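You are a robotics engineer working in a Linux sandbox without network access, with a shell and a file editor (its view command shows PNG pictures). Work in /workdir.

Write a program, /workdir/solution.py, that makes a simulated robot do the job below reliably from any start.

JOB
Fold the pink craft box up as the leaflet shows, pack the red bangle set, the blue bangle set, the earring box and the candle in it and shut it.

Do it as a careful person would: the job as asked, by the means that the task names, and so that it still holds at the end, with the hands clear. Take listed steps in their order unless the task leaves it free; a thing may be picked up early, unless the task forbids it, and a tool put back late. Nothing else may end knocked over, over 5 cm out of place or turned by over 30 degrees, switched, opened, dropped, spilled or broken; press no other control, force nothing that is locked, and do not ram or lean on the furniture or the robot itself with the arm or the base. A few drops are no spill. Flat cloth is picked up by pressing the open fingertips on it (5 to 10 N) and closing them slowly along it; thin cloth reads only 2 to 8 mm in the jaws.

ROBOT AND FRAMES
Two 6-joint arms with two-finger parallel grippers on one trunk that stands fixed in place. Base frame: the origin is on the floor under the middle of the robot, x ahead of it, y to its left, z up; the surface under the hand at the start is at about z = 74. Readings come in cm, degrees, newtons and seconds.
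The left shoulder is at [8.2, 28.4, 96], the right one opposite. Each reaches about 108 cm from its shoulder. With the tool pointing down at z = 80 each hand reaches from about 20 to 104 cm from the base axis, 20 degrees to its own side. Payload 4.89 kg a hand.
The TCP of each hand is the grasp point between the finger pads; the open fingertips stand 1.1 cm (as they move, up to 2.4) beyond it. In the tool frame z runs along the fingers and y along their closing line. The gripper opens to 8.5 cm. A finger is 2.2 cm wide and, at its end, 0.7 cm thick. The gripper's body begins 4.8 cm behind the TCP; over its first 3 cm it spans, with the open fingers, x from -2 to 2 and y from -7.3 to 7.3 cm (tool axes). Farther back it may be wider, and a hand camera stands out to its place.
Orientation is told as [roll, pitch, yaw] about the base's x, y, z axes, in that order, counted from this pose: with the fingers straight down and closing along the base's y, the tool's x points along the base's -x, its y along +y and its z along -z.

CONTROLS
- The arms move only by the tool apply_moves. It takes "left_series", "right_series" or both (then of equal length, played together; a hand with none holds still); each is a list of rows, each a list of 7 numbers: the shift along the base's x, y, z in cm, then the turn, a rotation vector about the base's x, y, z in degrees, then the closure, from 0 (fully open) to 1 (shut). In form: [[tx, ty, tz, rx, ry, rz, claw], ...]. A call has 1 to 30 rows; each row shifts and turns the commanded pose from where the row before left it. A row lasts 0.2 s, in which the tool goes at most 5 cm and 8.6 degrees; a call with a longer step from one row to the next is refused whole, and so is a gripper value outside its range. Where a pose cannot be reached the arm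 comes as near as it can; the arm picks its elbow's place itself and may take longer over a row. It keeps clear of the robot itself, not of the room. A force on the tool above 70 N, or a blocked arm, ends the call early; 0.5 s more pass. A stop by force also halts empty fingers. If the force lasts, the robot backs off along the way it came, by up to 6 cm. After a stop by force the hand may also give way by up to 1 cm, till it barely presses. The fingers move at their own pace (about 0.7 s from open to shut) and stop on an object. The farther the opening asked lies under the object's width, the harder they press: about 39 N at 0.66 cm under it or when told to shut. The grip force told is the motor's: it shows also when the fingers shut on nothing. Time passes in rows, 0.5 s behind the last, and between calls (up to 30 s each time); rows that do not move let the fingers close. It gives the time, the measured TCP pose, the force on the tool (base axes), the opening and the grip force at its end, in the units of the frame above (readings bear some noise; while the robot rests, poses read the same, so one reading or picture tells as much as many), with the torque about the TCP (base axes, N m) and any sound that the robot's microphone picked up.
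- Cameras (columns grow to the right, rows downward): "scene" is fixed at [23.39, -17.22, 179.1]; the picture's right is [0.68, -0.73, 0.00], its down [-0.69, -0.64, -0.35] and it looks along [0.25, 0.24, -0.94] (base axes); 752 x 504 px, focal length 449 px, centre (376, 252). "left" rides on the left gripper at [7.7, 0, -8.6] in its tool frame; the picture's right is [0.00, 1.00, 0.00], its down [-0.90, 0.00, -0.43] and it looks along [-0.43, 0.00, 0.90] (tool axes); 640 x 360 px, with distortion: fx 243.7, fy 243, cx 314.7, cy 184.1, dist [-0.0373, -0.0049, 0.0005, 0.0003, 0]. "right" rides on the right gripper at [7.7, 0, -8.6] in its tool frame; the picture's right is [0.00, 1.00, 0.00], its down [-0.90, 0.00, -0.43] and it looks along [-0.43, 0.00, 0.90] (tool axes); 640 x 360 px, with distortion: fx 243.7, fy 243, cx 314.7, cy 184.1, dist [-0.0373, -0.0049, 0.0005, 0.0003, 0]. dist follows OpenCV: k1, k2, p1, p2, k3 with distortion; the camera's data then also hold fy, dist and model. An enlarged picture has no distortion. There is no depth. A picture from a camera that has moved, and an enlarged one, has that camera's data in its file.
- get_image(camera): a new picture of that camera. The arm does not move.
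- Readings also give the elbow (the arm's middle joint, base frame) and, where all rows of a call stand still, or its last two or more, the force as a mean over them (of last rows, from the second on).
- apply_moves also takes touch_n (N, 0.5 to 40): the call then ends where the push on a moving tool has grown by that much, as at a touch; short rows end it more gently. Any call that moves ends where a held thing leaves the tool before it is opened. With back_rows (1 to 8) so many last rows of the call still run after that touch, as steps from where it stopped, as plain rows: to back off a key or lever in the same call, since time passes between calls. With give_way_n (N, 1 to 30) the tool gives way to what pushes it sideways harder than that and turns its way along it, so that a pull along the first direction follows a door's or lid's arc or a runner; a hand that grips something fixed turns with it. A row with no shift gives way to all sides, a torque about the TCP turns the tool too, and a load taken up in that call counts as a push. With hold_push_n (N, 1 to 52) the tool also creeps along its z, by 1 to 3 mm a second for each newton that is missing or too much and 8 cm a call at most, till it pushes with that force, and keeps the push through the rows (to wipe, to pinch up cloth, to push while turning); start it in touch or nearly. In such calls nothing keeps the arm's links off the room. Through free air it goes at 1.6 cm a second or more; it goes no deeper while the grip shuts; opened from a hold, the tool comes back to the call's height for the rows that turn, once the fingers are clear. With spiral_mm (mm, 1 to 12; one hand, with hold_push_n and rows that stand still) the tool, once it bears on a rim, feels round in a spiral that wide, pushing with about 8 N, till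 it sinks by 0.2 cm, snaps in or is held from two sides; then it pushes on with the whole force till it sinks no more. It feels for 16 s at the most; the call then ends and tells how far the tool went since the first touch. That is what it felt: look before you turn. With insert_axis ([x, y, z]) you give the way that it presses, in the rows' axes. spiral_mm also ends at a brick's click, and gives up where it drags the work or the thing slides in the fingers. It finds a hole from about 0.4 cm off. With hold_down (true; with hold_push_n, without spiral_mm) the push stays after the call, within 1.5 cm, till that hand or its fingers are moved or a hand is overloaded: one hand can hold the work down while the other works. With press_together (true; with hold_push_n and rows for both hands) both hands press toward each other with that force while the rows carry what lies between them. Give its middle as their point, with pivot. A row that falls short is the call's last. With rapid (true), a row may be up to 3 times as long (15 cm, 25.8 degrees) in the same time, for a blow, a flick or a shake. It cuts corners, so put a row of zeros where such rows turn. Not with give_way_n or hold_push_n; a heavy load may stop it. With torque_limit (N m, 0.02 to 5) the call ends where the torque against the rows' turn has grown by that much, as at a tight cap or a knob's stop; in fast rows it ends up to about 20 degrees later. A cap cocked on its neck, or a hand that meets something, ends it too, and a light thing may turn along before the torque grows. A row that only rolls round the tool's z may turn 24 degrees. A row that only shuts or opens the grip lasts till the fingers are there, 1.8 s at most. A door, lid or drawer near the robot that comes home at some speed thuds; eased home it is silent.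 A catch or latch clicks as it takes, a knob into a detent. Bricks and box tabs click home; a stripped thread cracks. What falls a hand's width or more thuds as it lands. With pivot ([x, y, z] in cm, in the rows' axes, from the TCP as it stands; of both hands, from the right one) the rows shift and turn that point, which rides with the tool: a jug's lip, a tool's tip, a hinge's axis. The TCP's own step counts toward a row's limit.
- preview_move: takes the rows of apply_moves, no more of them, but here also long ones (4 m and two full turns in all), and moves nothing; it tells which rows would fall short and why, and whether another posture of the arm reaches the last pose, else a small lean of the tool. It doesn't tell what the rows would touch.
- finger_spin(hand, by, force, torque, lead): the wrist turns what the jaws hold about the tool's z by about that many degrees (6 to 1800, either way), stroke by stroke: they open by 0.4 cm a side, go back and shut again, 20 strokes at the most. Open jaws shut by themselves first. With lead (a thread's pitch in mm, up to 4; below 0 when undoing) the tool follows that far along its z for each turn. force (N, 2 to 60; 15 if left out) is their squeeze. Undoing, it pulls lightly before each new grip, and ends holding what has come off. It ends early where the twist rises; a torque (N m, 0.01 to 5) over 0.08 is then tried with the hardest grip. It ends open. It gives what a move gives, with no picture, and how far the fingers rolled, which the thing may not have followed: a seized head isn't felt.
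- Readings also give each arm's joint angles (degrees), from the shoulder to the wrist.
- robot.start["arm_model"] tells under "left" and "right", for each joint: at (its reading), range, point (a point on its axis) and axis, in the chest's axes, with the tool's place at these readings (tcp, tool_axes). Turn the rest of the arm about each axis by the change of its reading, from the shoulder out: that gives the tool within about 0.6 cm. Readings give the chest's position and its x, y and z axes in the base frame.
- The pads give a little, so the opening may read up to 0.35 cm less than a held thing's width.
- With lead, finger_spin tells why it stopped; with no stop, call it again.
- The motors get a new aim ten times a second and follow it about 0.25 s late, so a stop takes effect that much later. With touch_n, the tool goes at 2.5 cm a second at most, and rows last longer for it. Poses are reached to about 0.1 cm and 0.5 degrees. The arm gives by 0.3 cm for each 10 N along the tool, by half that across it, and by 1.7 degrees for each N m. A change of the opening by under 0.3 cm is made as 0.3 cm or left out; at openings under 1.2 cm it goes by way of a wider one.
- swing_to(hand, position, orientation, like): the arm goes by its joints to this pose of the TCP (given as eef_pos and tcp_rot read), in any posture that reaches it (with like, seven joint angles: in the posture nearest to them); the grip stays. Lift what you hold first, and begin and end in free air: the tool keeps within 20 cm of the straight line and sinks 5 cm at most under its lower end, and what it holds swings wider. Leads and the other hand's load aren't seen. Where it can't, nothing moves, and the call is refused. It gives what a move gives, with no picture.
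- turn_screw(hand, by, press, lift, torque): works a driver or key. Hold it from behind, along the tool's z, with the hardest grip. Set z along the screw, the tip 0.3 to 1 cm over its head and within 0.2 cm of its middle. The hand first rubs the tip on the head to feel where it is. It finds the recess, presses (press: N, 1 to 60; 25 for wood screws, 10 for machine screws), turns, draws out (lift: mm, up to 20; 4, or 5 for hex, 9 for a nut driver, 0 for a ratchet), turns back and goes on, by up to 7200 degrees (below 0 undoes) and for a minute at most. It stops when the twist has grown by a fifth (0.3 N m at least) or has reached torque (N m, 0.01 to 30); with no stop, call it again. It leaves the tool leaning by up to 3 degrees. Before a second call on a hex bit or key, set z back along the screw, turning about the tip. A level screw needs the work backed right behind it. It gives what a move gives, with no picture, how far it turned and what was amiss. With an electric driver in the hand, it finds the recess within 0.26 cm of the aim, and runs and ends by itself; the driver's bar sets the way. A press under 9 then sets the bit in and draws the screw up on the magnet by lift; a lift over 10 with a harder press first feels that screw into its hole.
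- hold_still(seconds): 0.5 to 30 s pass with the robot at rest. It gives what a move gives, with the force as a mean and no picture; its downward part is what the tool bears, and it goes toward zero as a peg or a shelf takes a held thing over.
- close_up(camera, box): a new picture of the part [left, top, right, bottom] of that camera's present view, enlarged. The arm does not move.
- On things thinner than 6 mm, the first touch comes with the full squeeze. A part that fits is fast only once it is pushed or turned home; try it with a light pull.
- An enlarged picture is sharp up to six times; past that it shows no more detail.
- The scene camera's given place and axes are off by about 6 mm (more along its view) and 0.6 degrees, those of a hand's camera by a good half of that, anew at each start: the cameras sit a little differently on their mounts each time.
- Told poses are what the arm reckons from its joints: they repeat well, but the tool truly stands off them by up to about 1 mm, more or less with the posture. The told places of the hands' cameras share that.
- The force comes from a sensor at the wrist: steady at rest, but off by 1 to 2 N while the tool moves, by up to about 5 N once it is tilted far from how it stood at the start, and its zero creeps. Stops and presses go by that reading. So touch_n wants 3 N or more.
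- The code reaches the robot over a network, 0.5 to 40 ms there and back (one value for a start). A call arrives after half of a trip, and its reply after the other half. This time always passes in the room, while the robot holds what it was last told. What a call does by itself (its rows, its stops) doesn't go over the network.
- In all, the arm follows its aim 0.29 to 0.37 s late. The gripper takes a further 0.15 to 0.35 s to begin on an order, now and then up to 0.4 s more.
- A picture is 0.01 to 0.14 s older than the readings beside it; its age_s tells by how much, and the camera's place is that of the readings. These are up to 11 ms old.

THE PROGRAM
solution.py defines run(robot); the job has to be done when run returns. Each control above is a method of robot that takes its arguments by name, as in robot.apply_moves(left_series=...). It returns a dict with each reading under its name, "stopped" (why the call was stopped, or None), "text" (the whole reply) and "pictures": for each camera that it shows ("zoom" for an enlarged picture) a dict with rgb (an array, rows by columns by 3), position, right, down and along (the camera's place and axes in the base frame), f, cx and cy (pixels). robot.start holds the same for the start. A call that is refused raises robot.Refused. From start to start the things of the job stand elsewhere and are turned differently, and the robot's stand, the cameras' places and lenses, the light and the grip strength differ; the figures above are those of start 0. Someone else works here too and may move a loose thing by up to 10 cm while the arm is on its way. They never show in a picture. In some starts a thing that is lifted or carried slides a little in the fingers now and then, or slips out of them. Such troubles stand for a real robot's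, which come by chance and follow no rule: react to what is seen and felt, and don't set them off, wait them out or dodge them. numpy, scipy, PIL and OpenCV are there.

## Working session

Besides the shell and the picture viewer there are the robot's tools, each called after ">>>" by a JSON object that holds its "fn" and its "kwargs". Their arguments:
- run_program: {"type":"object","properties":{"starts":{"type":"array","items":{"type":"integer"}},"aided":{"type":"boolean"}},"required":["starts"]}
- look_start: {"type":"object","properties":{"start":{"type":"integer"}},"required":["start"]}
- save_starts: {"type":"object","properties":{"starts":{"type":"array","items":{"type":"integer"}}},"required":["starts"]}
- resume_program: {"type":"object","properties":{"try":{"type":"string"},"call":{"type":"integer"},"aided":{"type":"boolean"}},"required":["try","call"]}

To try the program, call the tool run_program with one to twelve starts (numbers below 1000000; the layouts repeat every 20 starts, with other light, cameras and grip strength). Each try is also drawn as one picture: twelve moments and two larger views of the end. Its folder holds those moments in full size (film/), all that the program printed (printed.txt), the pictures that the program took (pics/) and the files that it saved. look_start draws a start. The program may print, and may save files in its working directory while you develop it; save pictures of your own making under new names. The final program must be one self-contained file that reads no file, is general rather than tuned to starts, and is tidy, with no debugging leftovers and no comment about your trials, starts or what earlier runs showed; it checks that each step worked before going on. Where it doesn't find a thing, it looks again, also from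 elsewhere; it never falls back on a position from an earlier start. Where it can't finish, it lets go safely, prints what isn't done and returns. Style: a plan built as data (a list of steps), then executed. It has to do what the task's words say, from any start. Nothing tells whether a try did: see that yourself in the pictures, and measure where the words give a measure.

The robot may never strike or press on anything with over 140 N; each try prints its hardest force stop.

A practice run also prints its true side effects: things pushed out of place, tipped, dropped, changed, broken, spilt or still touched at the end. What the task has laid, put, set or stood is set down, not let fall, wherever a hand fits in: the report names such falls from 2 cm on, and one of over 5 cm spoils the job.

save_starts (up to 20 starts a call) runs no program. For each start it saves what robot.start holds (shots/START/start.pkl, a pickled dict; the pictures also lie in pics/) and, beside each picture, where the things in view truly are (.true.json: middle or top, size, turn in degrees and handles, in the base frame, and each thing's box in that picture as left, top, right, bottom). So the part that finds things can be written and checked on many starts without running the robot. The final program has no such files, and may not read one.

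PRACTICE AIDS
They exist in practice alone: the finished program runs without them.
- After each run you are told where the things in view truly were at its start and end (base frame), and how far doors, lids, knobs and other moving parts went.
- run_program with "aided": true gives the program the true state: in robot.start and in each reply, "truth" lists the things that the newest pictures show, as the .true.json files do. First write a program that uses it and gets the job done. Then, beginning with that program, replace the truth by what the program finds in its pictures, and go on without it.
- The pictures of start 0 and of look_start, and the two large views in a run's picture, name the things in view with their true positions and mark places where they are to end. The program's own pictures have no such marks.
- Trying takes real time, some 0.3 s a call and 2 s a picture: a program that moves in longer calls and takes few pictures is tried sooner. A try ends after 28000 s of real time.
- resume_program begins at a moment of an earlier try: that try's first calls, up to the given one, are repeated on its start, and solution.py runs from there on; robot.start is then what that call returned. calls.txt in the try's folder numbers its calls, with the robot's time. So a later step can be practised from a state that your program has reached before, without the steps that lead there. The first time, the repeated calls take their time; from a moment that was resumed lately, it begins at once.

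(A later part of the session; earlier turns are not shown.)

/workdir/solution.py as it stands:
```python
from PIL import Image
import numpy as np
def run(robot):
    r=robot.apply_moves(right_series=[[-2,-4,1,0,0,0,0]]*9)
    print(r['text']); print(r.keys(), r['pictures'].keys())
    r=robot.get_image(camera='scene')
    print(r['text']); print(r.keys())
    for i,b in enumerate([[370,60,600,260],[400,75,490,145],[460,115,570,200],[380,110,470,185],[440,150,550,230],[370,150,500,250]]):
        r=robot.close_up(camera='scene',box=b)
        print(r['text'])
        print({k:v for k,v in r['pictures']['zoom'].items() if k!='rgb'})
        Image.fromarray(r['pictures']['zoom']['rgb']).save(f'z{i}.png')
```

View /workdir/pics/leaf.png

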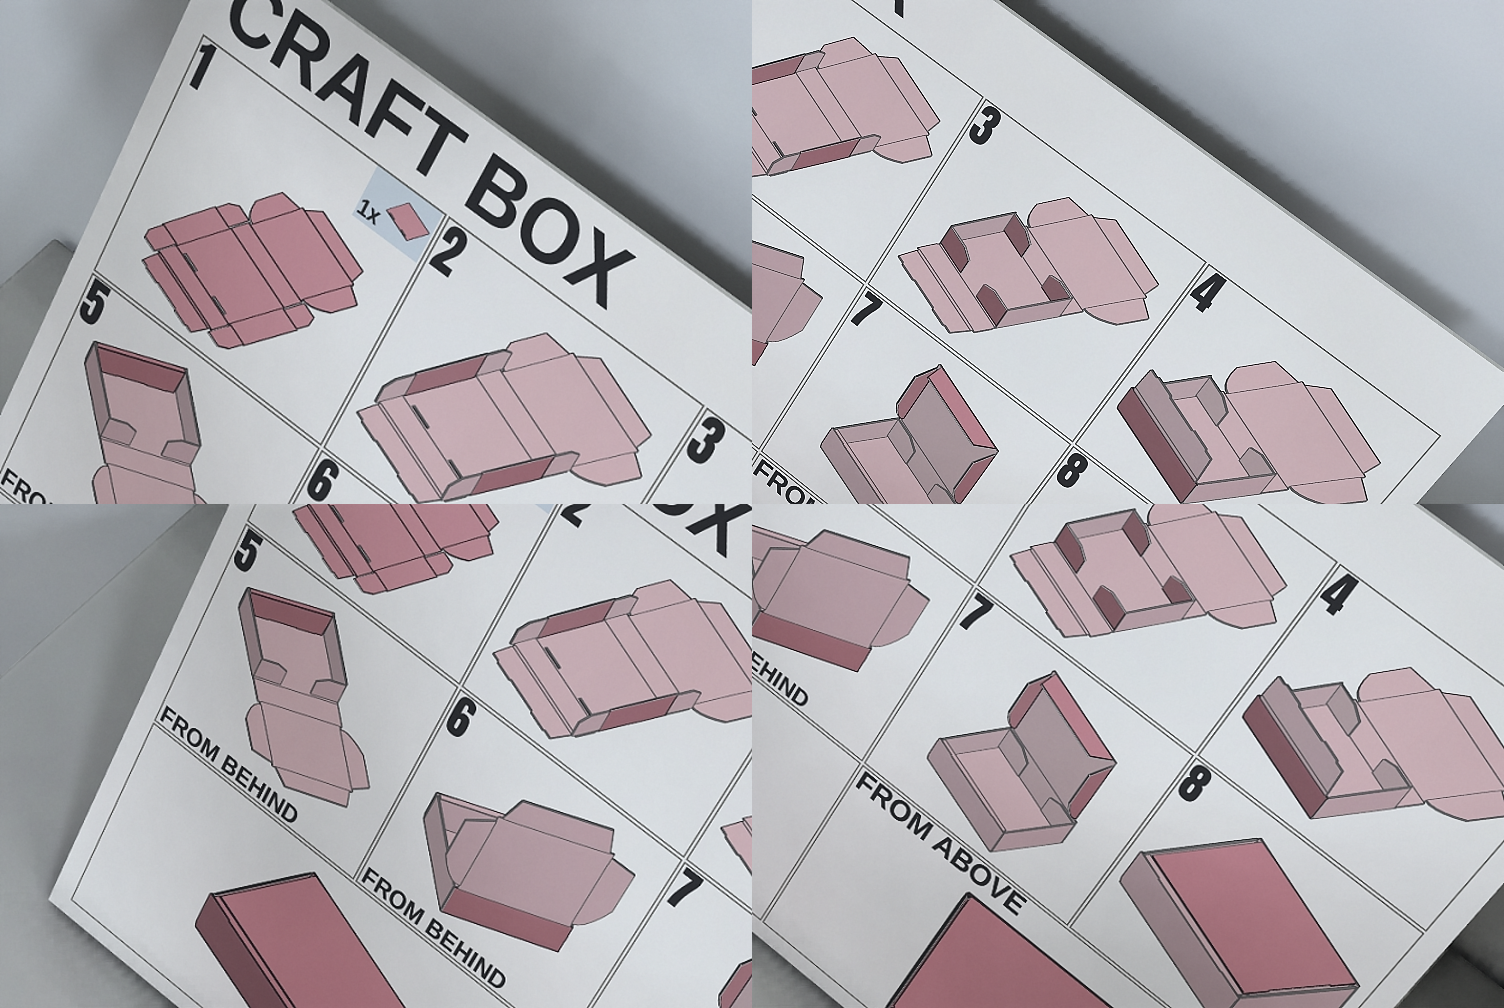

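```bash
cd /workdir; cat > summ.py <<'E'
import json,pickle,numpy as np,cv2
ims=[]
names={}
for s in range(20):
    st=pickle.load(open(f'shots/{s}/start.pkl','rb'))
    T={}
    for c in ('scene','left','right'):
        for t in json.load(open(f'shots/{s}/pics/000_{c}.true.json'))['things']:
            T[(t['name'],tuple(t.get('centre',t.get('top'))))]=t
    out=[]
    for (n,c),t in T.items():
        names.setdefault(n,[]).append((s,t))
        if n in('pink craft box','bangle set','earring box','candle','craft box leaflet'):
            out.append(f"{n[:7]}{c}{t.get('yaw')}"+(str(t['size']) if n in('pink craft box',) else ''))
    print(s,st['left_eef_pos'],st['right_eef_pos'],st['chest position'],'\n    ',' '.join(out))
    ims.append(cv2.resize(st['pictures']['scene']['rgb'][...,::-1],None,fx=.62,fy=.62,interpolation=cv2.INTER_AREA))
for n,v in names.items(): print(n,len(v),{k:x for k,x in v[0][1].items() if k!='box'},v[0][0])
cv2.imwrite('pics/all.png',np.vstack([np.hstack(ims[i*4:i*4+4]) for i in range(5)]))
E
python3 summ.py
```

```text
0 [70.48, 38.95, 105.13] [53.54, -16.62, 104.53] [0.0, -0.02, 96.0] 
     pink cr(41.4, 5.4, 74.1)-72.0[16.3, 14.3, 0.3] bangle (53.5, 28.6, 74.9)114.0 bangle (36.6, -12.6, 74.9)-1.0 earring(40.6, 27.3, 74.9)-37.0 candle(33.3, -24.7, 74.9)20.0
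1 [60.82, 30.03, 105.38] [61.56, -21.99, 98.27] [-0.01, -0.01, 96.01] 
     pink cr(52.0, -4.5, 74.1)-52.0[16.3, 14.3, 0.3] bangle (34.7, 10.6, 74.9)-149.0 bangle (74.4, -8.1, 74.9)-34.0 earring(47.0, 18.8, 74.9)150.0 candle(67.8, -16.0, 74.9)177.0 craft b(84.8, 28.2, 87.3)-45.0
2 [52.65, 19.26, 100.87] [60.13, -25.16, 108.13] [-0.01, -0.01, 96.0] 
     pink cr(47.1, -2.3, 74.1)-128.0[16.3, 14.3, 0.3] bangle (45.7, 22.4, 74.9)160.0 bangle (44.4, -27.5, 74.9)-148.0 earring(61.8, 18.8, 74.9)164.0 candle(35.4, -22.1, 74.9)-21.0
3 [57.69, 32.62, 100.08] [59.01, -17.53, 107.52] [0.01, -0.01, 96.04] 
     pink cr(38.8, 6.6, 74.1)-105.0[16.3, 14.3, 0.3] bangle (34.2, 27.6, 74.9)-141.0 bangle (44.4, -16.6, 74.9)-22.0 earring(60.4, 20.3, 74.9)67.0 candle(32.7, -16.4, 74.9)-57.0
4 [54.11, 24.68, 101.26] [50.71, -23.84, 108.16] [0.03, -0.01, 95.99] 
     pink cr(50.6, -0.8, 74.1)-45.0[16.3, 14.3, 0.3] bangle (42.3, 19.9, 74.9)179.0 bangle (72.3, -14.0, 74.9)-83.0 earring(49.4, 27.4, 74.9)-57.0 candle(64.6, -27.2, 74.9)-176.0 craft b(84.2, 28.7, 87.3)-45.0
5 [59.66, 12.08, 104.12] [64.18, -38.33, 104.02] [-0.0, 0.0, 96.01] 
     pink cr(49.8, -9.0, 74.1)-87.0[16.3, 14.3, 0.3] bangle (35.6, 11.1, 74.9)-89.0 bangle (57.1, -31.7, 74.9)58.0 earring(67.0, 12.1, 74.9)-125.0 candle(45.9, -32.7, 74.9)6.0
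6 [63.81, 23.73, 103.51] [55.53, -20.88, 98.16] [-0.01, -0.0, 96.0] 
     pink cr(42.7, 1.1, 74.1)-58.0[16.3, 14.3, 0.3] bangle (30.5, 17.1, 74.9)176.0 bangle (54.0, -20.2, 74.9)-69.0 earring(32.8, 27.9, 74.9)-161.0 candle(39.4, -20.7, 74.9)-65.0
7 [56.84, 48.94, 104.45] [55.88, -4.86, 107.83] [0.02, 0.0, 95.99] 
     pink cr(38.2, 10.7, 74.1)-92.0[16.3, 14.3, 0.3] bangle (30.6, 28.5, 74.9)-72.0 bangle (50.8, -7.8, 74.9)-13.0 earring(39.4, 33.0, 74.9)-44.0 candle(54.6, -17.4, 74.9)8.0 craft b(79.9, 10.0, 87.3)-90.0
8 [51.1, 30.08, 98.96] [53.9, -15.38, 107.88] [-0.01, -0.0, 96.02] 
     pink cr(50.9, 10.3, 74.1)-86.0[16.3, 14.3, 0.3] bangle (47.6, 31.0, 74.9)11.0 bangle (51.0, -10.2, 74.9)130.0 earring(56.7, 30.5, 74.9)18.0 candle(49.3, -20.7, 74.9)-143.0
9 [54.98, 22.67, 97.35] [60.47, -35.59, 97.19] [0.01, 0.02, 96.0] 
     pink cr(45.6, -1.5, 74.1)-73.0[16.3, 14.3, 0.3] bangle (33.3, 15.6, 74.9)16.0 bangle (57.4, -24.8, 74.9)-82.0 earring(62.2, 21.2, 74.9)-14.0 candle(44.2, -23.1, 74.9)147.0
10 [53.73, 15.92, 105.34] [56.37, -34.23, 98.03] [-0.01, -0.01, 96.01] 
     pink cr(37.0, -4.0, 74.1)-69.0[16.3, 14.3, 0.3] bangle (32.7, 15.5, 74.9)-164.0 bangle (44.1, -25.5, 74.9)6.0 earring(42.8, 20.0, 74.9)-140.0 candle(30.9, -28.9, 74.9)-1.0
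11 [57.61, 26.37, 100.29] [67.03, -31.71, 97.95] [0.01, -0.0, 96.01] 
     pink cr(45.1, -3.6, 74.1)-62.0[16.3, 14.3, 0.3] bangle (41.8, 24.1, 74.9)-2.0 bangle (68.4, -28.2, 74.9)19.0 earring(50.7, 23.1, 74.9)168.0 candle(53.4, -22.3, 74.9)169.0
12 [59.53, 19.92, 100.03] [69.06, -24.88, 103.57] [0.01, -0.01, 96.01] 
     pink cr(42.3, -1.2, 74.1)-83.0[16.3, 14.3, 0.3] bangle (36.8, 20.6, 74.9)-83.0 bangle (44.8, -21.1, 74.9)2.0 earring(61.6, 22.7, 74.9)50.0 candle(52.2, -26.2, 74.9)-102.0 craft b(84.9, 0.0, 87.3)-90.0
13 [54.63, 12.65, 100.08] [53.71, -33.4, 103.42] [0.01, 0.01, 96.0] 
     pink cr(45.0, -3.9, 74.1)-106.0[16.3, 14.3, 0.3] bangle (43.2, 19.2, 74.9)11.0 bangle (53.9, -27.3, 74.9)81.0 earring(52.4, 16.2, 74.9)41.0 candle(36.0, -28.7, 74.9)152.0
14 [64.52, 36.22, 97.66] [63.02, -16.76, 104.37] [-0.01, -0.02, 96.0] 
     pink cr(44.6, 8.8, 74.1)-129.0[16.3, 14.3, 0.3] bangle (31.4, 25.5, 74.9)-123.0 bangle (53.5, -24.3, 74.9)-10.0 earring(52.2, 26.5, 74.9)-78.0 candle(34.9, -19.0, 74.9)169.0
15 [60.43, 31.95, 104.77] [57.76, -16.59, 102.43] [-0.01, 0.01, 95.99] 
     pink cr(49.8, 5.3, 74.1)-88.0[16.3, 14.3, 0.3] bangle (55.4, 24.5, 74.9)65.0 bangle (58.6, -15.5, 74.9)103.0 earring(34.5, 22.5, 74.9)-76.0 candle(37.0, -16.7, 74.9)38.0
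16 [50.66, 24.0, 106.61] [61.09, -14.18, 100.31] [-0.01, 0.0, 95.99] 
     pink cr(45.7, 5.5, 74.1)-120.0[16.3, 14.3, 0.3] bangle (57.6, 28.0, 74.9)-134.0 bangle (57.7, -22.4, 74.9)147.0 earring(40.9, 27.3, 74.9)85.0 candle(41.0, -14.9, 74.9)43.0
17 [55.41, 8.55, 104.55] [52.02, -37.75, 98.21] [0.01, 0.01, 95.99] 
     pink cr(37.4, -8.1, 74.1)-110.0[16.3, 14.3, 0.3] bangle (31.6, 13.9, 74.9)-52.0 bangle (36.2, -28.9, 74.9)6.0 earring(50.7, 11.0, 74.9)-63.0 candle(50.7, -39.5, 74.9)-81.0
18 [62.26, 38.52, 106.27] [53.55, -16.69, 108.04] [-0.01, -0.0, 95.99] 
     pink cr(37.6, 5.6, 74.1)-121.0[16.3, 14.3, 0.3] bangle (27.3, 27.2, 74.9)-147.0 bangle (45.9, -25.1, 74.9)-2.0 earring(47.1, 28.0, 74.9)50.0 candle(29.9, -17.0, 74.9)104.0
19 [63.35, 20.8, 102.04] [52.69, -19.05, 105.72] [-0.01, -0.01, 96.0] 
     pink cr(56.6, -2.5, 74.1)-65.0[16.3, 14.3, 0.3] bangle (47.0, 13.7, 74.9)-46.0 bangle (73.6, -16.3, 74.9)116.0 earring(55.9, 25.8, 74.9)-96.0 candle(59.9, -23.3, 74.9)17.0 craft b(84.8, 28.2, 87.3)-45.0
pink craft box 20 {'name': 'pink craft box', 'centre': [41.4, 5.4, 74.1], 'size': [16.3, 14.3, 0.3], 'yaw': -72.0, 'tilt': 0, 'foot_top_z': [74.0, 74.3]} 0
bangle set 40 {'name': 'bangle set', 'centre': [53.5, 28.6, 74.9], 'size': [5.6, 5.5, 1.8], 'yaw': 114.0, 'tilt': 0, 'foot_top_z': [74.0, 75.8]} 0
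pink craft box inside 20 {'name': 'pink craft box inside', 'top': [41.6, 5.4, 74.3], 'size': [13.6, 10.6], 'yaw': -72.0} 0
earring box 20 {'name': 'earring box', 'centre': [40.6, 27.3, 74.9], 'size': [5.2, 4.0, 1.9], 'yaw': -37.0, 'tilt': 0, 'foot_top_z': [74.0, 75.9]} 0
candle 20 {'name': 'candle', 'centre': [33.3, -24.7, 74.9], 'size': [4.8, 4.8, 1.8], 'yaw': 20.0, 'tilt': 0, 'foot_top_z': [74.0, 75.8]} 0
pink craft box right side 6 {'name': 'pink craft box right side', 'centre': [44.7, -4.5, 74.1], 'moves': 'turns', 'axis': [-0.95, -0.31, 0.0], 'pivot': [43.9, -2.4, 74.1], 'now': 0.0, 'shut_open': [90.0, 0.0]} 0
pink craft box right back ear 12 {'name': 'pink craft box right back ear', 'centre': [53.5, -1.6, 74.1], 'handles': [[55.2, -0.6, 74.1]], 'moves': 'turns', 'axis': [0.31, -0.95, 0.0], 'pivot': [51.2, -2.4, 74.1], 'now': 0.0, 'shut_open': [90.0, 0.0]} 0
pearl coil 61 {'name': 'pearl coil', 'centre': [50.6, -33.4, 74.5], 'size': [3.0, 2.9, 1.0], 'yaw': 170.0, 'tilt': 0, 'foot_top_z': [74.0, 75.0]} 0
pink craft box right front ear 6 {'name': 'pink craft box right front ear', 'centre': [35.5, -7.5, 74.1], 'handles': [[33.2, -7.8, 74.1]], 'moves': 'turns', 'axis': [-0.31, 0.95, 0.0], 'pivot': [38.2, -6.7, 74.1], 'now': -0.0, 'shut_open': [90.0, 0.0]} 0
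pink craft box right lid wing 11 {'name': 'pink craft box right lid wing', 'centre': [62.0, 2.3, 74.1], 'handles': [[63.4, 1.4, 74.1]], 'moves': 'turns', 'axis': [-0.95, -0.31, 0.0], 'pivot': [61.2, 3.8, 74.1], 'now': 0.0, 'shut_open': [90.0, 0.0]} 0
pink craft box left lid wing 17 {'name': 'pink craft box left lid wing', 'centre': [56.1, 20.1, 74.1], 'handles': [[56.7, 21.6, 74.1]], 'moves': 'turns', 'axis': [0.95, 0.31, 0.0], 'pivot': [56.4, 18.4, 74.1], 'now': 0.0, 'shut_open': [90.0, 0.0]} 0
pink craft box front wall 4 {'name': 'pink craft box front wall', 'centre': [44.6, -10.4, 74.1], 'moves': 'turns', 'axis': [-0.62, 0.78, 0.0], 'pivot': [46.4, -9.0, 74.1], 'now': -0.0, 'shut_open': [90.0, 0.0]} 1
pink craft box wall top 4 {'name': 'pink craft box wall top', 'centre': [42.6, -12.0, 74.1], 'moves': 'turns', 'axis': [-0.62, 0.78, 0.0], 'pivot': [42.8, -11.8, 74.1], 'now': -0.0, 'shut_open': [90.0, 0.0]} 1
light switch rocker 1 {'name': 'light switch rocker', 'centre': [66.0, 58.9, 119.3], 'handles': [[66.1, 59.0, 117.3]], 'moves': 'turns', 'axis': [0.71, -0.71, 0.0], 'pivot': [66.1, 59.0, 119.3], 'now': 7.0, 'shut_open': [-7.0, 7.0]} 1
craft box leaflet 5 {'name': 'craft box leaflet', 'centre': [84.8, 28.2, 87.3], 'size': [42.0, 19.3, 26.5], 'yaw': -45.0, 'tilt': 0, 'foot_top_z': [74.0, 100.5]} 1
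pink craft box inner wall 4 {'name': 'pink craft box inner wall', 'centre': [40.6, -13.6, 74.1], 'handles': [[39.5, -14.5, 74.1]], 'moves': 'turns', 'axis': [-0.62, 0.78, 0.0], 'pivot': [42.3, -12.2, 74.1], 'now': -0.0, 'shut_open': [90.0, 0.0]} 1
pink craft box left front ear 6 {'name': 'pink craft box left front ear', 'centre': [45.9, 11.8, 74.1], 'handles': [[43.6, 12.5, 74.1]], 'moves': 'turns', 'axis': [0.62, 0.78, 0.0], 'pivot': [48.2, 10.1, 74.1], 'now': -0.0, 'shut_open': [90.0, 0.0]} 2
pink craft box left side 12 {'name': 'pink craft box left side', 'centre': [53.5, 5.9, 74.1], 'moves': 'turns', 'axis': [0.78, -0.62, 0.0], 'pivot': [52.1, 4.1, 74.1], 'now': 0.0, 'shut_open': [90.0, 0.0]} 2
pink craft box left back ear 15 {'name': 'pink craft box left back ear', 'centre': [60.8, 0.0, 74.1], 'handles': [[61.8, -1.9, 74.1]], 'moves': 'turns', 'axis': [-0.62, -0.78, 0.0], 'pivot': [58.9, 1.7, 74.1], 'now': 0.0, 'shut_open': [90.0, 0.0]} 2
pink craft box lid flap 12 {'name': 'pink craft box lid flap', 'centre': [68.1, -18.9, 74.1], 'handles': [[68.9, -19.6, 74.1]], 'moves': 'turns', 'axis': [-0.62, -0.78, 0.0], 'pivot': [66.6, -17.8, 74.1], 'now': 0.0, 'shut_open': [90.0, 0.0]} 2
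pink craft box lid 13 {'name': 'pink craft box lid', 'centre': [61.4, -13.7, 74.1], 'moves': 'turns', 'axis': [-0.62, -0.78, 0.0], 'pivot': [56.2, -9.5, 74.1], 'now': 0.0, 'shut_open': [90.0, 0.0]} 2
pink craft box back wall 11 {'name': 'pink craft box back wall', 'centre': [57.2, 5.9, 74.1], 'moves': 'turns', 'axis': [0.71, -0.7, 0.0], 'pivot': [55.6, 4.3, 74.1], 'now': -0.0, 'shut_open': [90.0, 0.0]} 4
```

View /workdir/pics/all.png

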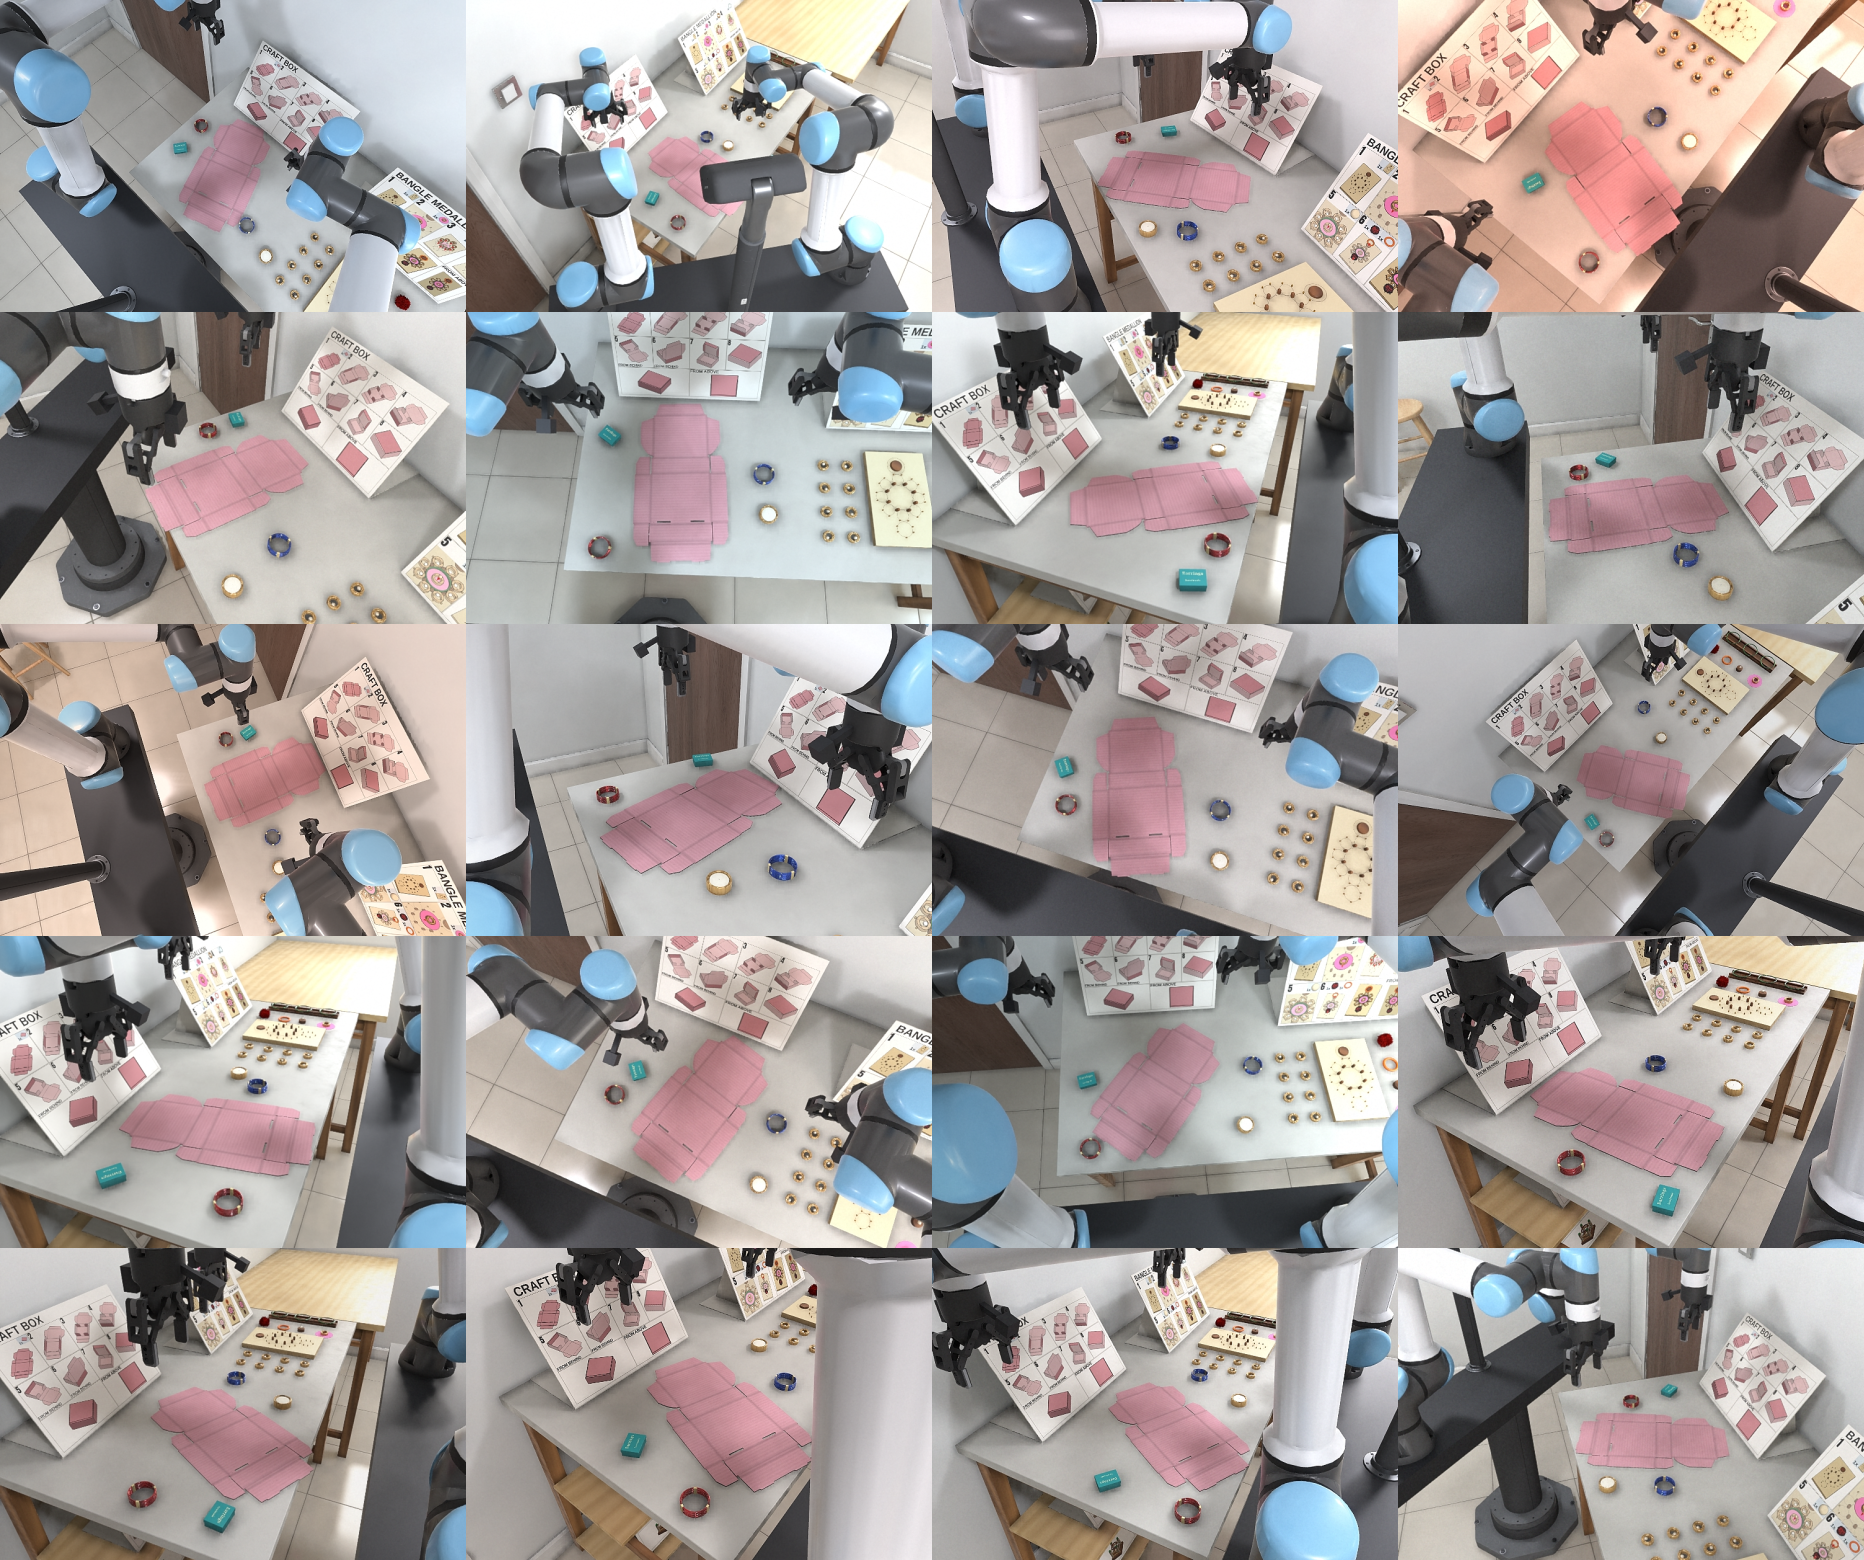

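```bash
cd /workdir; cat > geo.py <<'E'
import json,pickle,numpy as np,cv2
G={}
for s in range(20):
    T={}
    for c in ('scene','left','right'):
        for t in json.load(open(f'shots/{s}/pics/000_{c}.true.json'))['things']:
            T[(t['name'],tuple(t.get('centre',t.get('top'))))]=t
    b=[t for (n,c),t in T.items() if n=='pink craft box'][0]
    a=np.radians(b['yaw']+90);R=np.array([[np.cos(a),np.sin(a),0],[-np.sin(a),np.cos(a),0],[0,0,1]])
    o=np.array(b['centre']);o[2]=74
    it=[]
    for (n,c),t in T.items():
        if n.startswith('pink craft box '):
            g=G.setdefault(n,{})
            for k in ('centre','top','pivot'):
                if k in t: g.setdefault(k,[]).append(R@(np.array(t[k])-o))
            if 'handles' in t: g.setdefault('h',[]).append(R@(np.array(t['handles'][0])-o))
            if 'axis' in t: g.setdefault('axis',[]).append(R@np.array(t['axis']))
        if n in('bangle set','earring box','candle','craft box leaflet'):
            it.append(n[:6]+str(np.round(R@(np.array(c)-o),1)[:2]))
    print(s,b['yaw']+90,o[:2],*it)
    cam=json.load(open(f'shots/{s}/pics/000_scene.json'));print('        cam',cam['position'],cam['f'])
for n,g in G.items(): print(n[15:],{k:np.round(np.mean(v,0),2).tolist() for k,v in g.items()})
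E
python3 geo.py
```

```text
0 18.0 [41.4  5.4] bangle[18.7 18.3] bangle[-10.1 -15.6] earrin[ 6.  21.1] candle[-17.  -26.1]
        cam [23.39, -17.22, 179.1] 448.6
1 38.0 [52.  -4.5] bangle[-4.3 22.5] bangle[ 15.4 -16.6] earrin[10.4 21.4] candle[  5.4 -18.8] craft [46.   5.6]
        cam [-46.27, 17.44, 212.73] 692.4
2 -38.0 [47.1 -2.3] bangle[-16.3  18.6] bangle[ 13.4 -21.5] earrin[-1.4 25.7] candle[  3.  -22.8]
        cam [5.12, -97.59, 157.18] 692.4
3 -15.0 [38.8  6.6] bangle[-9.9 19.1] bangle[ 11.4 -21. ] earrin[17.3 18.8] candle[  0.1 -23.8]
        cam [35.07, 7.09, 176.85] 579.5
4 45.0 [50.6 -0.8] bangle[ 8.8 20.5] bangle[  6.  -24.7] earrin[19.1 20.8] candle[ -8.8 -28.6] craft [44.6 -2.9]
        cam [74.81, -61.79, 153.26] 593.3
5 3.0 [49.8 -9. ] bangle[-13.1  20.8] bangle[  6.1 -23.1] earrin[18.3 20.2] candle[ -5.1 -23.5]
        cam [25.92, -15.1, 169.58] 581.9
6 32.0 [42.7  1.1] bangle[-1.9 20. ] bangle[ -1.7 -24.1] earrin[ 5.8 28. ] candle[-14.4 -16.7]
        cam [20.63, 74.98, 133.23] 614.3
7 -2.0 [38.2 10.7] bangle[-8.2 17.5] bangle[ 13.2 -18. ] earrin[ 0.4 22.3] candle[ 17.4 -27.5] craft [41.7  0.8]
        cam [27.46, -56.58, 137.31] 574.6
8 4.0 [50.9 10.3] bangle[-1.8 20.9] bangle[ -1.3 -20.5] earrin[ 7.2 19.7] candle[ -3.8 -30.8]
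        cam [36.87, -7.4, 173.74] 434.0
9 17.0 [45.6 -1.5] bangle[-6.8 19.9] bangle[  4.5 -25.7] earrin[22.5 16.9] candle[ -7.7 -20.2]
        cam [15.45, -74.58, 133.55] 692.4
10 21.0 [37. -4.] bangle[ 3.  19.7] bangle[ -1.1 -22.6] earrin[14.  20.3] candle[-14.6 -21.1]
        cam [19.99, -18.11, 173.42] 582.9
11 28.0 [45.1 -3.6] bangle[10.1 26. ] bangle[  9.  -32.7] earrin[17.5 20.9] candle[ -1.5 -20.4]
        cam [36.06, 16.7, 174.92] 403.9
12 7.0 [42.3 -1.2] bangle[-2.8 22.3] bangle[  0.1 -20.1] earrin[22.1 21.4] candle[  6.8 -26. ] craft [42.4 -4. ]
        cam [17.44, 67.32, 132.05] 635.7
13 -16.0 [45.  -3.9] bangle[-8.1 21.7] bangle[ 15. -20.] earrin[ 1.6 21.4] candle[ -1.8 -26.3]
        cam [33.8, -10.36, 175.88] 568.5
14 -39.0 [44.6  8.8] bangle[-20.8   4.7] bangle[ 27.7 -20.1] earrin[-5.2 18.5] candle[ 10.  -27.7]
        cam [10.77, 6.43, 170.96] 551.3
15 2.0 [49.8  5.3] bangle[ 6.3 19. ] bangle[  8.1 -21.1] earrin[-14.7  17.7] candle[-13.6 -21.5]
        cam [12.25, 68.34, 140.38] 692.4
16 -30.0 [45.7  5.5] bangle[-0.9 25.4] bangle[ 24.3 -18.2] earrin[-15.1  16.5] candle[  6.1 -20. ]
        cam [20.48, 69.8, 131.9] 605.3
17 -20.0 [37.4 -8.1] bangle[-13.   18.7] bangle[  6. -20.] earrin[ 6.  22.5] candle[ 23.2 -25. ]
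        cam [5.23, 46.09, 135.57] 613.2
18 -31.0 [37.6  5.6] bangle[-20.   13.2] bangle[ 22.9 -22. ] earrin[-3.4 24.1] candle[  5.  -23.3]
        cam [9.36, 74.54, 139.1] 599.3
19 25.0 [56.6 -2.5] bangle[-1.9 18.7] bangle[  9.6 -19.7] earrin[11.3 25.9] candle[ -5.8 -20.2] craft [38.5 15.9]
        cam [103.65, -91.48, 159.95] 692.4
inside {'top': [0.16, 0.0, 0.3]}
right side {'centre': [0.04, -10.43, 0.1], 'pivot': [0.01, -8.14, 0.1], 'axis': [-1.0, -0.0, 0.0]}
right back ear {'centre': [9.38, -10.4, 0.1], 'pivot': [6.84, -10.47, 0.1], 'h': [11.27, -9.97, 0.1], 'axis': [0.0, -1.0, 0.0]}
right front ear {'centre': [-9.64, -10.42, 0.1], 'pivot': [-6.8, -10.51, 0.1], 'h': [-11.89, -10.0, 0.1], 'axis': [-0.0, 1.0, 0.0]}
right lid wing {'centre': [18.59, -9.4, 0.1], 'pivot': [18.34, -7.69, 0.1], 'h': [19.65, -10.61, 0.1], 'axis': [-1.0, -0.0, 0.0]}
left lid wing {'centre': [18.57, 9.42, 0.1], 'pivot': [18.29, 7.73, 0.1], 'h': [19.6, 10.63, 0.1], 'axis': [1.0, 0.0, 0.0]}
front wall {'centre': [-9.44, -0.03, 0.1], 'pivot': [-7.19, -0.03, 0.1], 'axis': [-0.0, 1.0, 0.0]}
wall top {'centre': [-12.03, -0.03, 0.1], 'pivot': [-11.72, -0.03, 0.1], 'axis': [-0.0, 1.0, 0.0]}
inner wall {'centre': [-14.6, -0.07, 0.1], 'pivot': [-12.35, -0.02, 0.1], 'h': [-16.01, -0.07, 0.1], 'axis': [-0.0, 1.0, 0.0]}
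left front ear {'centre': [-9.67, 10.37, 0.1], 'pivot': [-6.86, 10.47, 0.1], 'h': [-11.91, 9.47, 0.1], 'axis': [0.0, 1.0, 0.0]}
left side {'centre': [-0.03, 10.42, 0.1], 'pivot': [-0.02, 8.14, 0.1], 'axis': [1.0, 0.0, 0.0]}
left back ear {'centre': [9.33, 10.4, 0.1], 'pivot': [6.79, 10.48, 0.1], 'h': [11.24, 9.5, 0.1], 'axis': [0.0, -1.0, 0.0]}
lid flap {'centre': [26.77, 0.0, 0.1], 'pivot': [24.95, -0.0, 0.1], 'h': [27.85, -0.0, 0.1], 'axis': [0.0, -1.0, 0.0]}
lid {'centre': [18.3, 0.02, 0.1], 'pivot': [11.66, 0.02, 0.1], 'axis': [0.0, -1.0, 0.0]}
back wall {'centre': [9.43, 0.02, 0.1], 'pivot': [7.17, 0.01, 0.1], 'axis': [0.0, -1.0, 0.0]}
```

```bash
cd /workdir; mkdir -p dev; cat > dev/lib.py <<'E'
import numpy as np, cv2, pickle
from scipy.spatial.transform import Rotation as Rot
np.set_printoptions(precision=2, suppress=True, linewidth=200)
R0=np.diag([-1.,1.,-1.])
def V(*a): return np.array(a,float)
def unit(v): v=np.asarray(v,float); return v/np.linalg.norm(v)
def rot(ax,deg): return Rot.from_rotvec(unit(ax)*np.radians(deg)).as_matrix()
X,Y,Z=np.eye(3)
class Bot:
    def __init__(s,robot):
        s.r=robot; s.last=robot.start; s.cmd={}; s.claw={}; s.n=0
        s.read={}
        s.take(robot.start)
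        for h in('left','right'):
            s.sync(h); s.claw[h]=float(np.clip(1-s.read[h+'_gripper_width']/8.5,0,1))
            if s.claw[h]>.95: s.claw[h]=1.
    def take(s,r):
        s.read.update(r); s.last=r
    def pose(s,h):
        return np.array(s.read[h+'_eef_pos'],float), Rot.from_euler('xyz',s.read[h+'_tcp_rot'],degrees=True).as_matrix()@R0
    def sync(s,h): s.cmd[h]=s.pose(h)
    def path(s,paths,speed=4.,turn=8.,**kw):
        """paths: {hand:[(p,R,claw),...]} equal length; each leg is cut in rows"""
        hs=list(paths); rows={h:[] for h in hs}
        cur={h:(*s.cmd[h],s.claw[h]) for h in hs}
        for i in range(len(paths[hs[0]])):
            tg={}
            n=1
            for h in hs:
                p,R,c=paths[h][i]; p0,Ra,c0=cur[h]
                p=p0 if p is None else np.asarray(p,float); R=Ra if R is None else R; c=c0 if c is None else c
                rv=Rot.from_matrix(R@Ra.T).as_rotvec(degrees=True)
                tg[h]=(p-p0,rv,c); cur[h]=(p,R,c)
                n=max(n,int(np.ceil(np.linalg.norm(p-p0)/speed-1e-6)),int(np.ceil(np.linalg.norm(rv)/turn-1e-6)))
            for h in hs:
                d,rv,c=tg[h]; rows[h]+= [[*map(float,d/n),*map(float,rv/n),float(c)]]*n
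        N=len(rows[hs[0]])
        for a in range(0,N,30):
            r=s.r.apply_moves(**{h+'_series':rows[h][a:a+30] for h in hs},**kw); s.take(r)
            if r['stopped']:
                print('STOP',r['stopped'])
                for h in hs: s.sync(h); s.claw[h]=cur[h][2]
                return r
        for h in hs: s.cmd[h]=cur[h][:2]; s.claw[h]=cur[h][2]
        return r
    def go(s,h,p=None,R=None,c=None,**kw): return s.path({h:[(p,R,c)]},**kw)
    def pic(s,cam,box=None,name=None):
        r=s.r.get_image(camera=cam) if box is None else s.r.close_up(camera=cam,box=[int(round(b)) for b in box])
        p=r['pictures'][cam if box is None else 'zoom']; s.truth=r.get('truth')
        if name: cv2.imwrite(name+'.png',p['rgb'][...,::-1]); pickle.dump(p,open(name+'.pkl','wb'))
        return p
def project(c,P):
    P=np.asarray(P,float)-c['position']; z=P@c['along']; x=P@c['right']/z; y=P@c['down']/z
    if 'dist' in c:
        k1,k2,p1,p2,k3=c['dist']; r2=x*x+y*y; g=1+k1*r2+k2*r2*r2+k3*r2**3
        x,y=x*g+2*p1*x*y+p2*(r2+2*x*x), y*g+p1*(r2+2*y*y)+2*p2*x*y
    return np.stack([c['cx']+c['f']*x,c['cy']+c.get('fy',c['f'])*y],-1)
class Frame:
    def __init__(s,o,yaw): s.o=V(o[0],o[1],74.); s.yaw=yaw; s.R=rot(Z,yaw)
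    def p(s,*a): return s.o+(np.asarray(a[0],float) if len(a)==1 else V(*a))@s.R.T
    def inv(s,p): return (np.asarray(p)-s.o)@s.R
def truth_frame(truth):
    b=[t for t in truth if t['name']=='pink craft box'][0]
    return Frame(b['centre'],b['yaw']+90)
def angles(truth):
    return {t['name'][15:]:t['now'] for t in truth if 'now' in t and t['name'].startswith('pink craft')}
def zoom_on(B,cam0,P,rad,name=None,cam='scene'):
    uv=project(cam0,P); d=np.linalg.norm(np.asarray(P)-cam0['position']); r=rad*cam0['f']/d
    H,W=cam0['rgb'].shape[:2]
    return B.pic(cam,[max(0,uv[0]-r*W/H),max(0,uv[1]-r),min(W,uv[0]+r*W/H),min(H,uv[1]+r)],name)
E
cat > dev/e1.py <<'E'
def run(robot):
    B=Bot(robot); F=truth_frame(robot.start['truth']); sc=robot.start['pictures']['scene']
    print(robot.start['pictures']['left'].keys())
    # camera straight down over the blank
    Rd=F.R@rot(Y,25.4)@R0
    for i,u in enumerate((-6,6,16)):
        camp=F.p(u,0,24)
        p=camp-Rd@V(7.7,0,-8.6)
        B.go('right',p,Rd); print(B.last['text'])
        B.pic('right',name=f'top{i}'); print(angles(B.truth))
        B.pic('right',[160,0,480,180],name=f'topz{i}'); print(angles(B.truth))
    B.go('right',F.p(0,0,10),F.R@R0,1)
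    B.go('right'); 
    zoom_on(B,sc,F.p(0,0,14),9,'g0'); print(angles(B.truth))
    B.go('right',F.p(0,0,10),F.R@rot(Z,-90)@R0,1)
    zoom_on(B,sc,F.p(0,0,14),9,'g1'); print(angles(B.truth))
    B.go('right',F.p(0,0,3.5),F.R@R0,1)
    B.go('right',F.p(0,0,1),speed=.15,touch_n=4); print(B.last['text'])
    B.go('right',B.cmd['right'][0]+V(0,0,-.2)); print(B.last['text'])
    B.go('right',B.cmd['right'][0]+V(0,0,-.2)); print(B.last['text'])
    B.go('right'); print(B.last['text'])
    B.go('right'); print(B.last['text'])
    B.go('right',B.cmd['right'][0]+V(0,0,3)); print(B.cmd['right'][0],B.last['text'])
    B.go('right',F.p(0,0,25))
    zoom_on(B,sc,F.p(5,0,0),25,'g2'); print(angles(B.truth))
E
cat > dev/mk.sh <<'E'
#!/bin/bash
cd /workdir; cat dev/lib.py "$@" > solution.py
E
chmod +x dev/mk.sh; dev/mk.sh dev/e1.py
```

```text
(no output)
```

>>> {"fn": "run_program", "kwargs": {"starts": [15], "aided": true}}

```text
start 15: the program ran to its end; ended at 23 s after 23 calls; force stops 0; side effects: none; picture: runs/004_start15/film.png
truly, at the start (base frame, cm): pink craft box middle [49.8, 5.3, 74.1], turned -88.0 degrees; bangle set middle [55.4, 24.5, 74.9], turned 65.0 degrees; pink craft box inside top [50.0, 5.3, 74.3], turned -88.0 degrees; bangle set middle [58.6, -15.5, 74.9], turned 103.0 degrees; earring box middle [34.5, 22.5, 74.9], turned -76.0 degrees; candle middle [37.0, -16.7, 74.9], turned 38.0 degrees; pink craft box right back ear middle [59.5, -4.8, 74.1], turned to 0.0 degrees (shut 90.0, open 0.0); pink craft box right side middle [50.2, -5.1, 74.1], turned to 0.0 degrees (shut 90.0, open 0.0); pink craft box right lid wing middle [68.7, -3.5, 74.1], turned to 0.0 degrees (shut 90.0, open 0.0); pink craft box left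 back ear middle [58.9, 16.0, 74.1], turned to 0.0 degrees (shut 90.0, open 0.0); pink craft box right front ear middle [40.5, -5.4, 74.1], turned to -0.0 degrees (shut 90.0, open 0.0); pearl coil middle [60.6, -38.4, 74.5], turned 170.0 degrees; pearl coil middle [54.0, -38.4, 74.5], turned 40.0 degrees; pink craft box left lid wing middle [68.1, 15.3, 74.1], turned to 0.0 degrees (shut 90.0, open 0.0); pink craft box back wall middle [59.3, 5.6, 74.1], turned to -0.0 degrees (shut 90.0, open 0.0); pink craft box left side middle [49.5, 15.7, 74.1], turned to 0.0 degrees (shut 90.0, open 0.0)
truly, at the end (base frame, cm): pink craft box middle [49.8, 5.3, 74.1], turned -88.0 degrees; bangle set middle [55.4, 24.5, 74.9], turned 65.0 degrees; pink craft box inside top [50.0, 5.3, 74.3], turned -88.0 degrees; bangle set middle [58.6, -15.5, 74.9], turned 103.0 degrees; earring box middle [34.5, 22.5, 74.9], turned -76.0 degrees; candle middle [37.0, -16.7, 74.9], turned 38.0 degrees; pink craft box front wall middle [40.4, 5.0, 74.2], turned to 0.0 degrees (shut 90.0, open 0.0); pink craft box back wall middle [59.3, 5.6, 74.2], turned to 0.0 degrees (shut 90.0, open 0.0); pink craft box left side middle [49.5, 15.7, 74.2], turned to 0.0 degrees (shut 90.0, open 0.0); pink craft box right side middle [50.2, -5.1, 74.2], turned to 0.0 degrees (shut 90.0, open 0.0); pink craft box wall top middle [37.8, 4.9, 74.2], turned to -0.0 degrees (shut 90.0, open 0.0); pink craft box left back ear middle [58.9, 16.0, 74.2], turned to 0.0 degrees (shut 90.0, open 0.0); pink craft box right back ear middle [59.5, -4.8, 74.2], turned to 0.0 degrees (shut 90.0, open 0.0); pink craft box left front ear middle [39.8, 15.4, 74.2], turned to 0.0 degrees (shut 90.0, open 0.0); pink craft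 box right front ear middle [40.5, -5.4, 74.2], turned to 0.0 degrees (shut 90.0, open 0.0); pink craft box inner wall middle [35.3, 4.8, 74.2], turned to -0.0 degrees (shut 90.0, open 0.0)
truly, parts that move: pink craft box right back ear turns from 90 (shut) to 0 (open) degrees: 0 at the start, 0 to 0 on the way, 0 at the end; pink craft box right side turns from 90 (shut) to 0 (open) degrees: 0 at the start, 0 to 0 on the way, 0 at the end; pink craft box right lid wing turns from 90 (shut) to 0 (open) degrees: 0 at the start, 0 to 0 on the way, 0 at the end; pink craft box left back ear turns from 90 (shut) to 0 (open) degrees: 0 at the start, 0 to 0 on the way, 0 at the end; pink craft box right front ear turns from 90 (shut) to 0 (open) degrees: -0 at the start, -0 to -0 on the way, 0 at the end; pink craft box left lid wing turns from 90 (shut) to 0 (open) degrees: 0 at the start, 0 to 0 on the way, 0 at the end; pink craft box back wall turns from 90 (shut) to 0 (open) degrees: -0 at the start, -0 to -0 on the way, 0 at the end; pink craft box left side turns from 90 (shut) to 0 (open) degrees: 0 at the start, 0 to 0 on the way, 0 at the end
6, -0.97, 0.08]
left_ft_torque: [0.14, 0.01, 0.01]
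left_gripper_width: 8.51
left_finger_force: 0.1
left_joint angles: [-3.6, 7.5, 0.0, 95.9, 103.5, 90.0, -3.5]
left_elbow: [11.61, 41.59, 138.1]
right_eef_pos: [49.81, 5.24, 76.64]
right_tcp_rot: [0.0, -0.2, 2.1]
right_force: [-2.0, -1.8, 9.8]
right_mean force: [-2.42, -1.71, 9.66]
right_ft_torque: [-0.03, 0.07, 0.02]
right_gripper_width: 0.0
right_finger_force: 20.2
right_joint angles: [35.2, 38.1, 0.0, 98.8, 137.0, 90.1, 33.1]
right_elbow: [26.99, -26.29, 129.5]
right joints allow a turn about the tool's z of: [140.0, -200.0]
chest position: [-0.03, 0.01, 95.99]
chest axes: [[1.0, 0.0, 0.0002], [0.0, 1.0, 0.0001], [-0.0002, -0.0001, 1.0]]
clock: 20.1
left_eef_pos: [60.41, 31.94, 104.78]
left_tcp_rot: [0.0, 0.0, 0.0]
left_force: [-0.4, -1.1, 0.0]
left_mean force: [-0.15, -0.97, 0.08]
left_ft_torque: [0.15, -0.05, 0.0]
left_gripper_width: 8.51
left_finger_force: 0.0
left_joint angles: [-3.6, 7.5, 0.0, 95.9, 103.5, 90.0, -3.5]
left_elbow: [11.61, 41.59, 138.1]
right_eef_pos: [49.81, 5.24, 76.64]
right_tcp_rot: [0.0, -0.2, 2.1]
right_force: [-2.1, -1.6, 9.3]
right_mean force: [-2.41, -1.67, 9.65]
right_ft_torque: [-0.05, 0.06, 0.0]
right_gripper_width: 0.0
right_finger_force: 20.1
right_joint angles: [35.2, 38.1, 0.0, 98.8, 137.0, 90.1, 33.1]
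right_elbow: [26.99, -26.29, 129.5]
right joints allow a turn about the tool's z of: [140.0, -200.0]
chest position: [-0.03, 0.01, 95.99]
chest axes: [[1.0, 0.0, 0.0002], [0.0, 1.0, 0.0001], [-0.0002, -0.0001, 1.0]]
[49.8   5.24 79.26] clock: 21.0
left_eef_pos: [60.43, 31.95, 104.77]
left_tcp_rot: [0.0, 0.0, 0.0]
left_force: [-0.4, -0.9, -0.4]
left_ft_torque: [0.12, -0.05, 0.01]
left_gripper_width: 8.51
left_finger_force: 0.2
left_joint angles: [-3.6, 7.6, 0.0, 95.9, 103.5, 90.0, -3.5]
left_elbow: [11.61, 41.59, 138.1]
right_eef_pos: [49.77, 5.24, 79.28]
right_tcp_rot: [0.0, -0.2, 2.1]
right_force: [-0.4, -0.3, -0.3]
right_ft_torque: [0.01, -0.02, -0.03]
right_gripper_width: 0.0
right_finger_force: 24.2
right_joint angles: [35.2, 35.4, 0.0, 98.4, 134.1, 90.1, 33.1]
right_elbow: [25.69, -27.2, 130.61]
right joints allow a turn about the tool's z of: [140.0, -200.0]
chest position: [-0.02, 0.01, 95.99]
chest axes: [[1.0, 0.0, 0.0001], [0.0, 1.0, 0.0], [-0.0001, 0.0, 1.0]]
{'back wall': 0.0, 'front wall': 0.0, 'left side': 0.0, 'right side': 0.0, 'wall top': -0.0, 'left back ear': 0.0, 'right back ear': 0.0, 'left front ear': 0.0, 'right front ear': 0.0, 'inner wall': -0.0}
```

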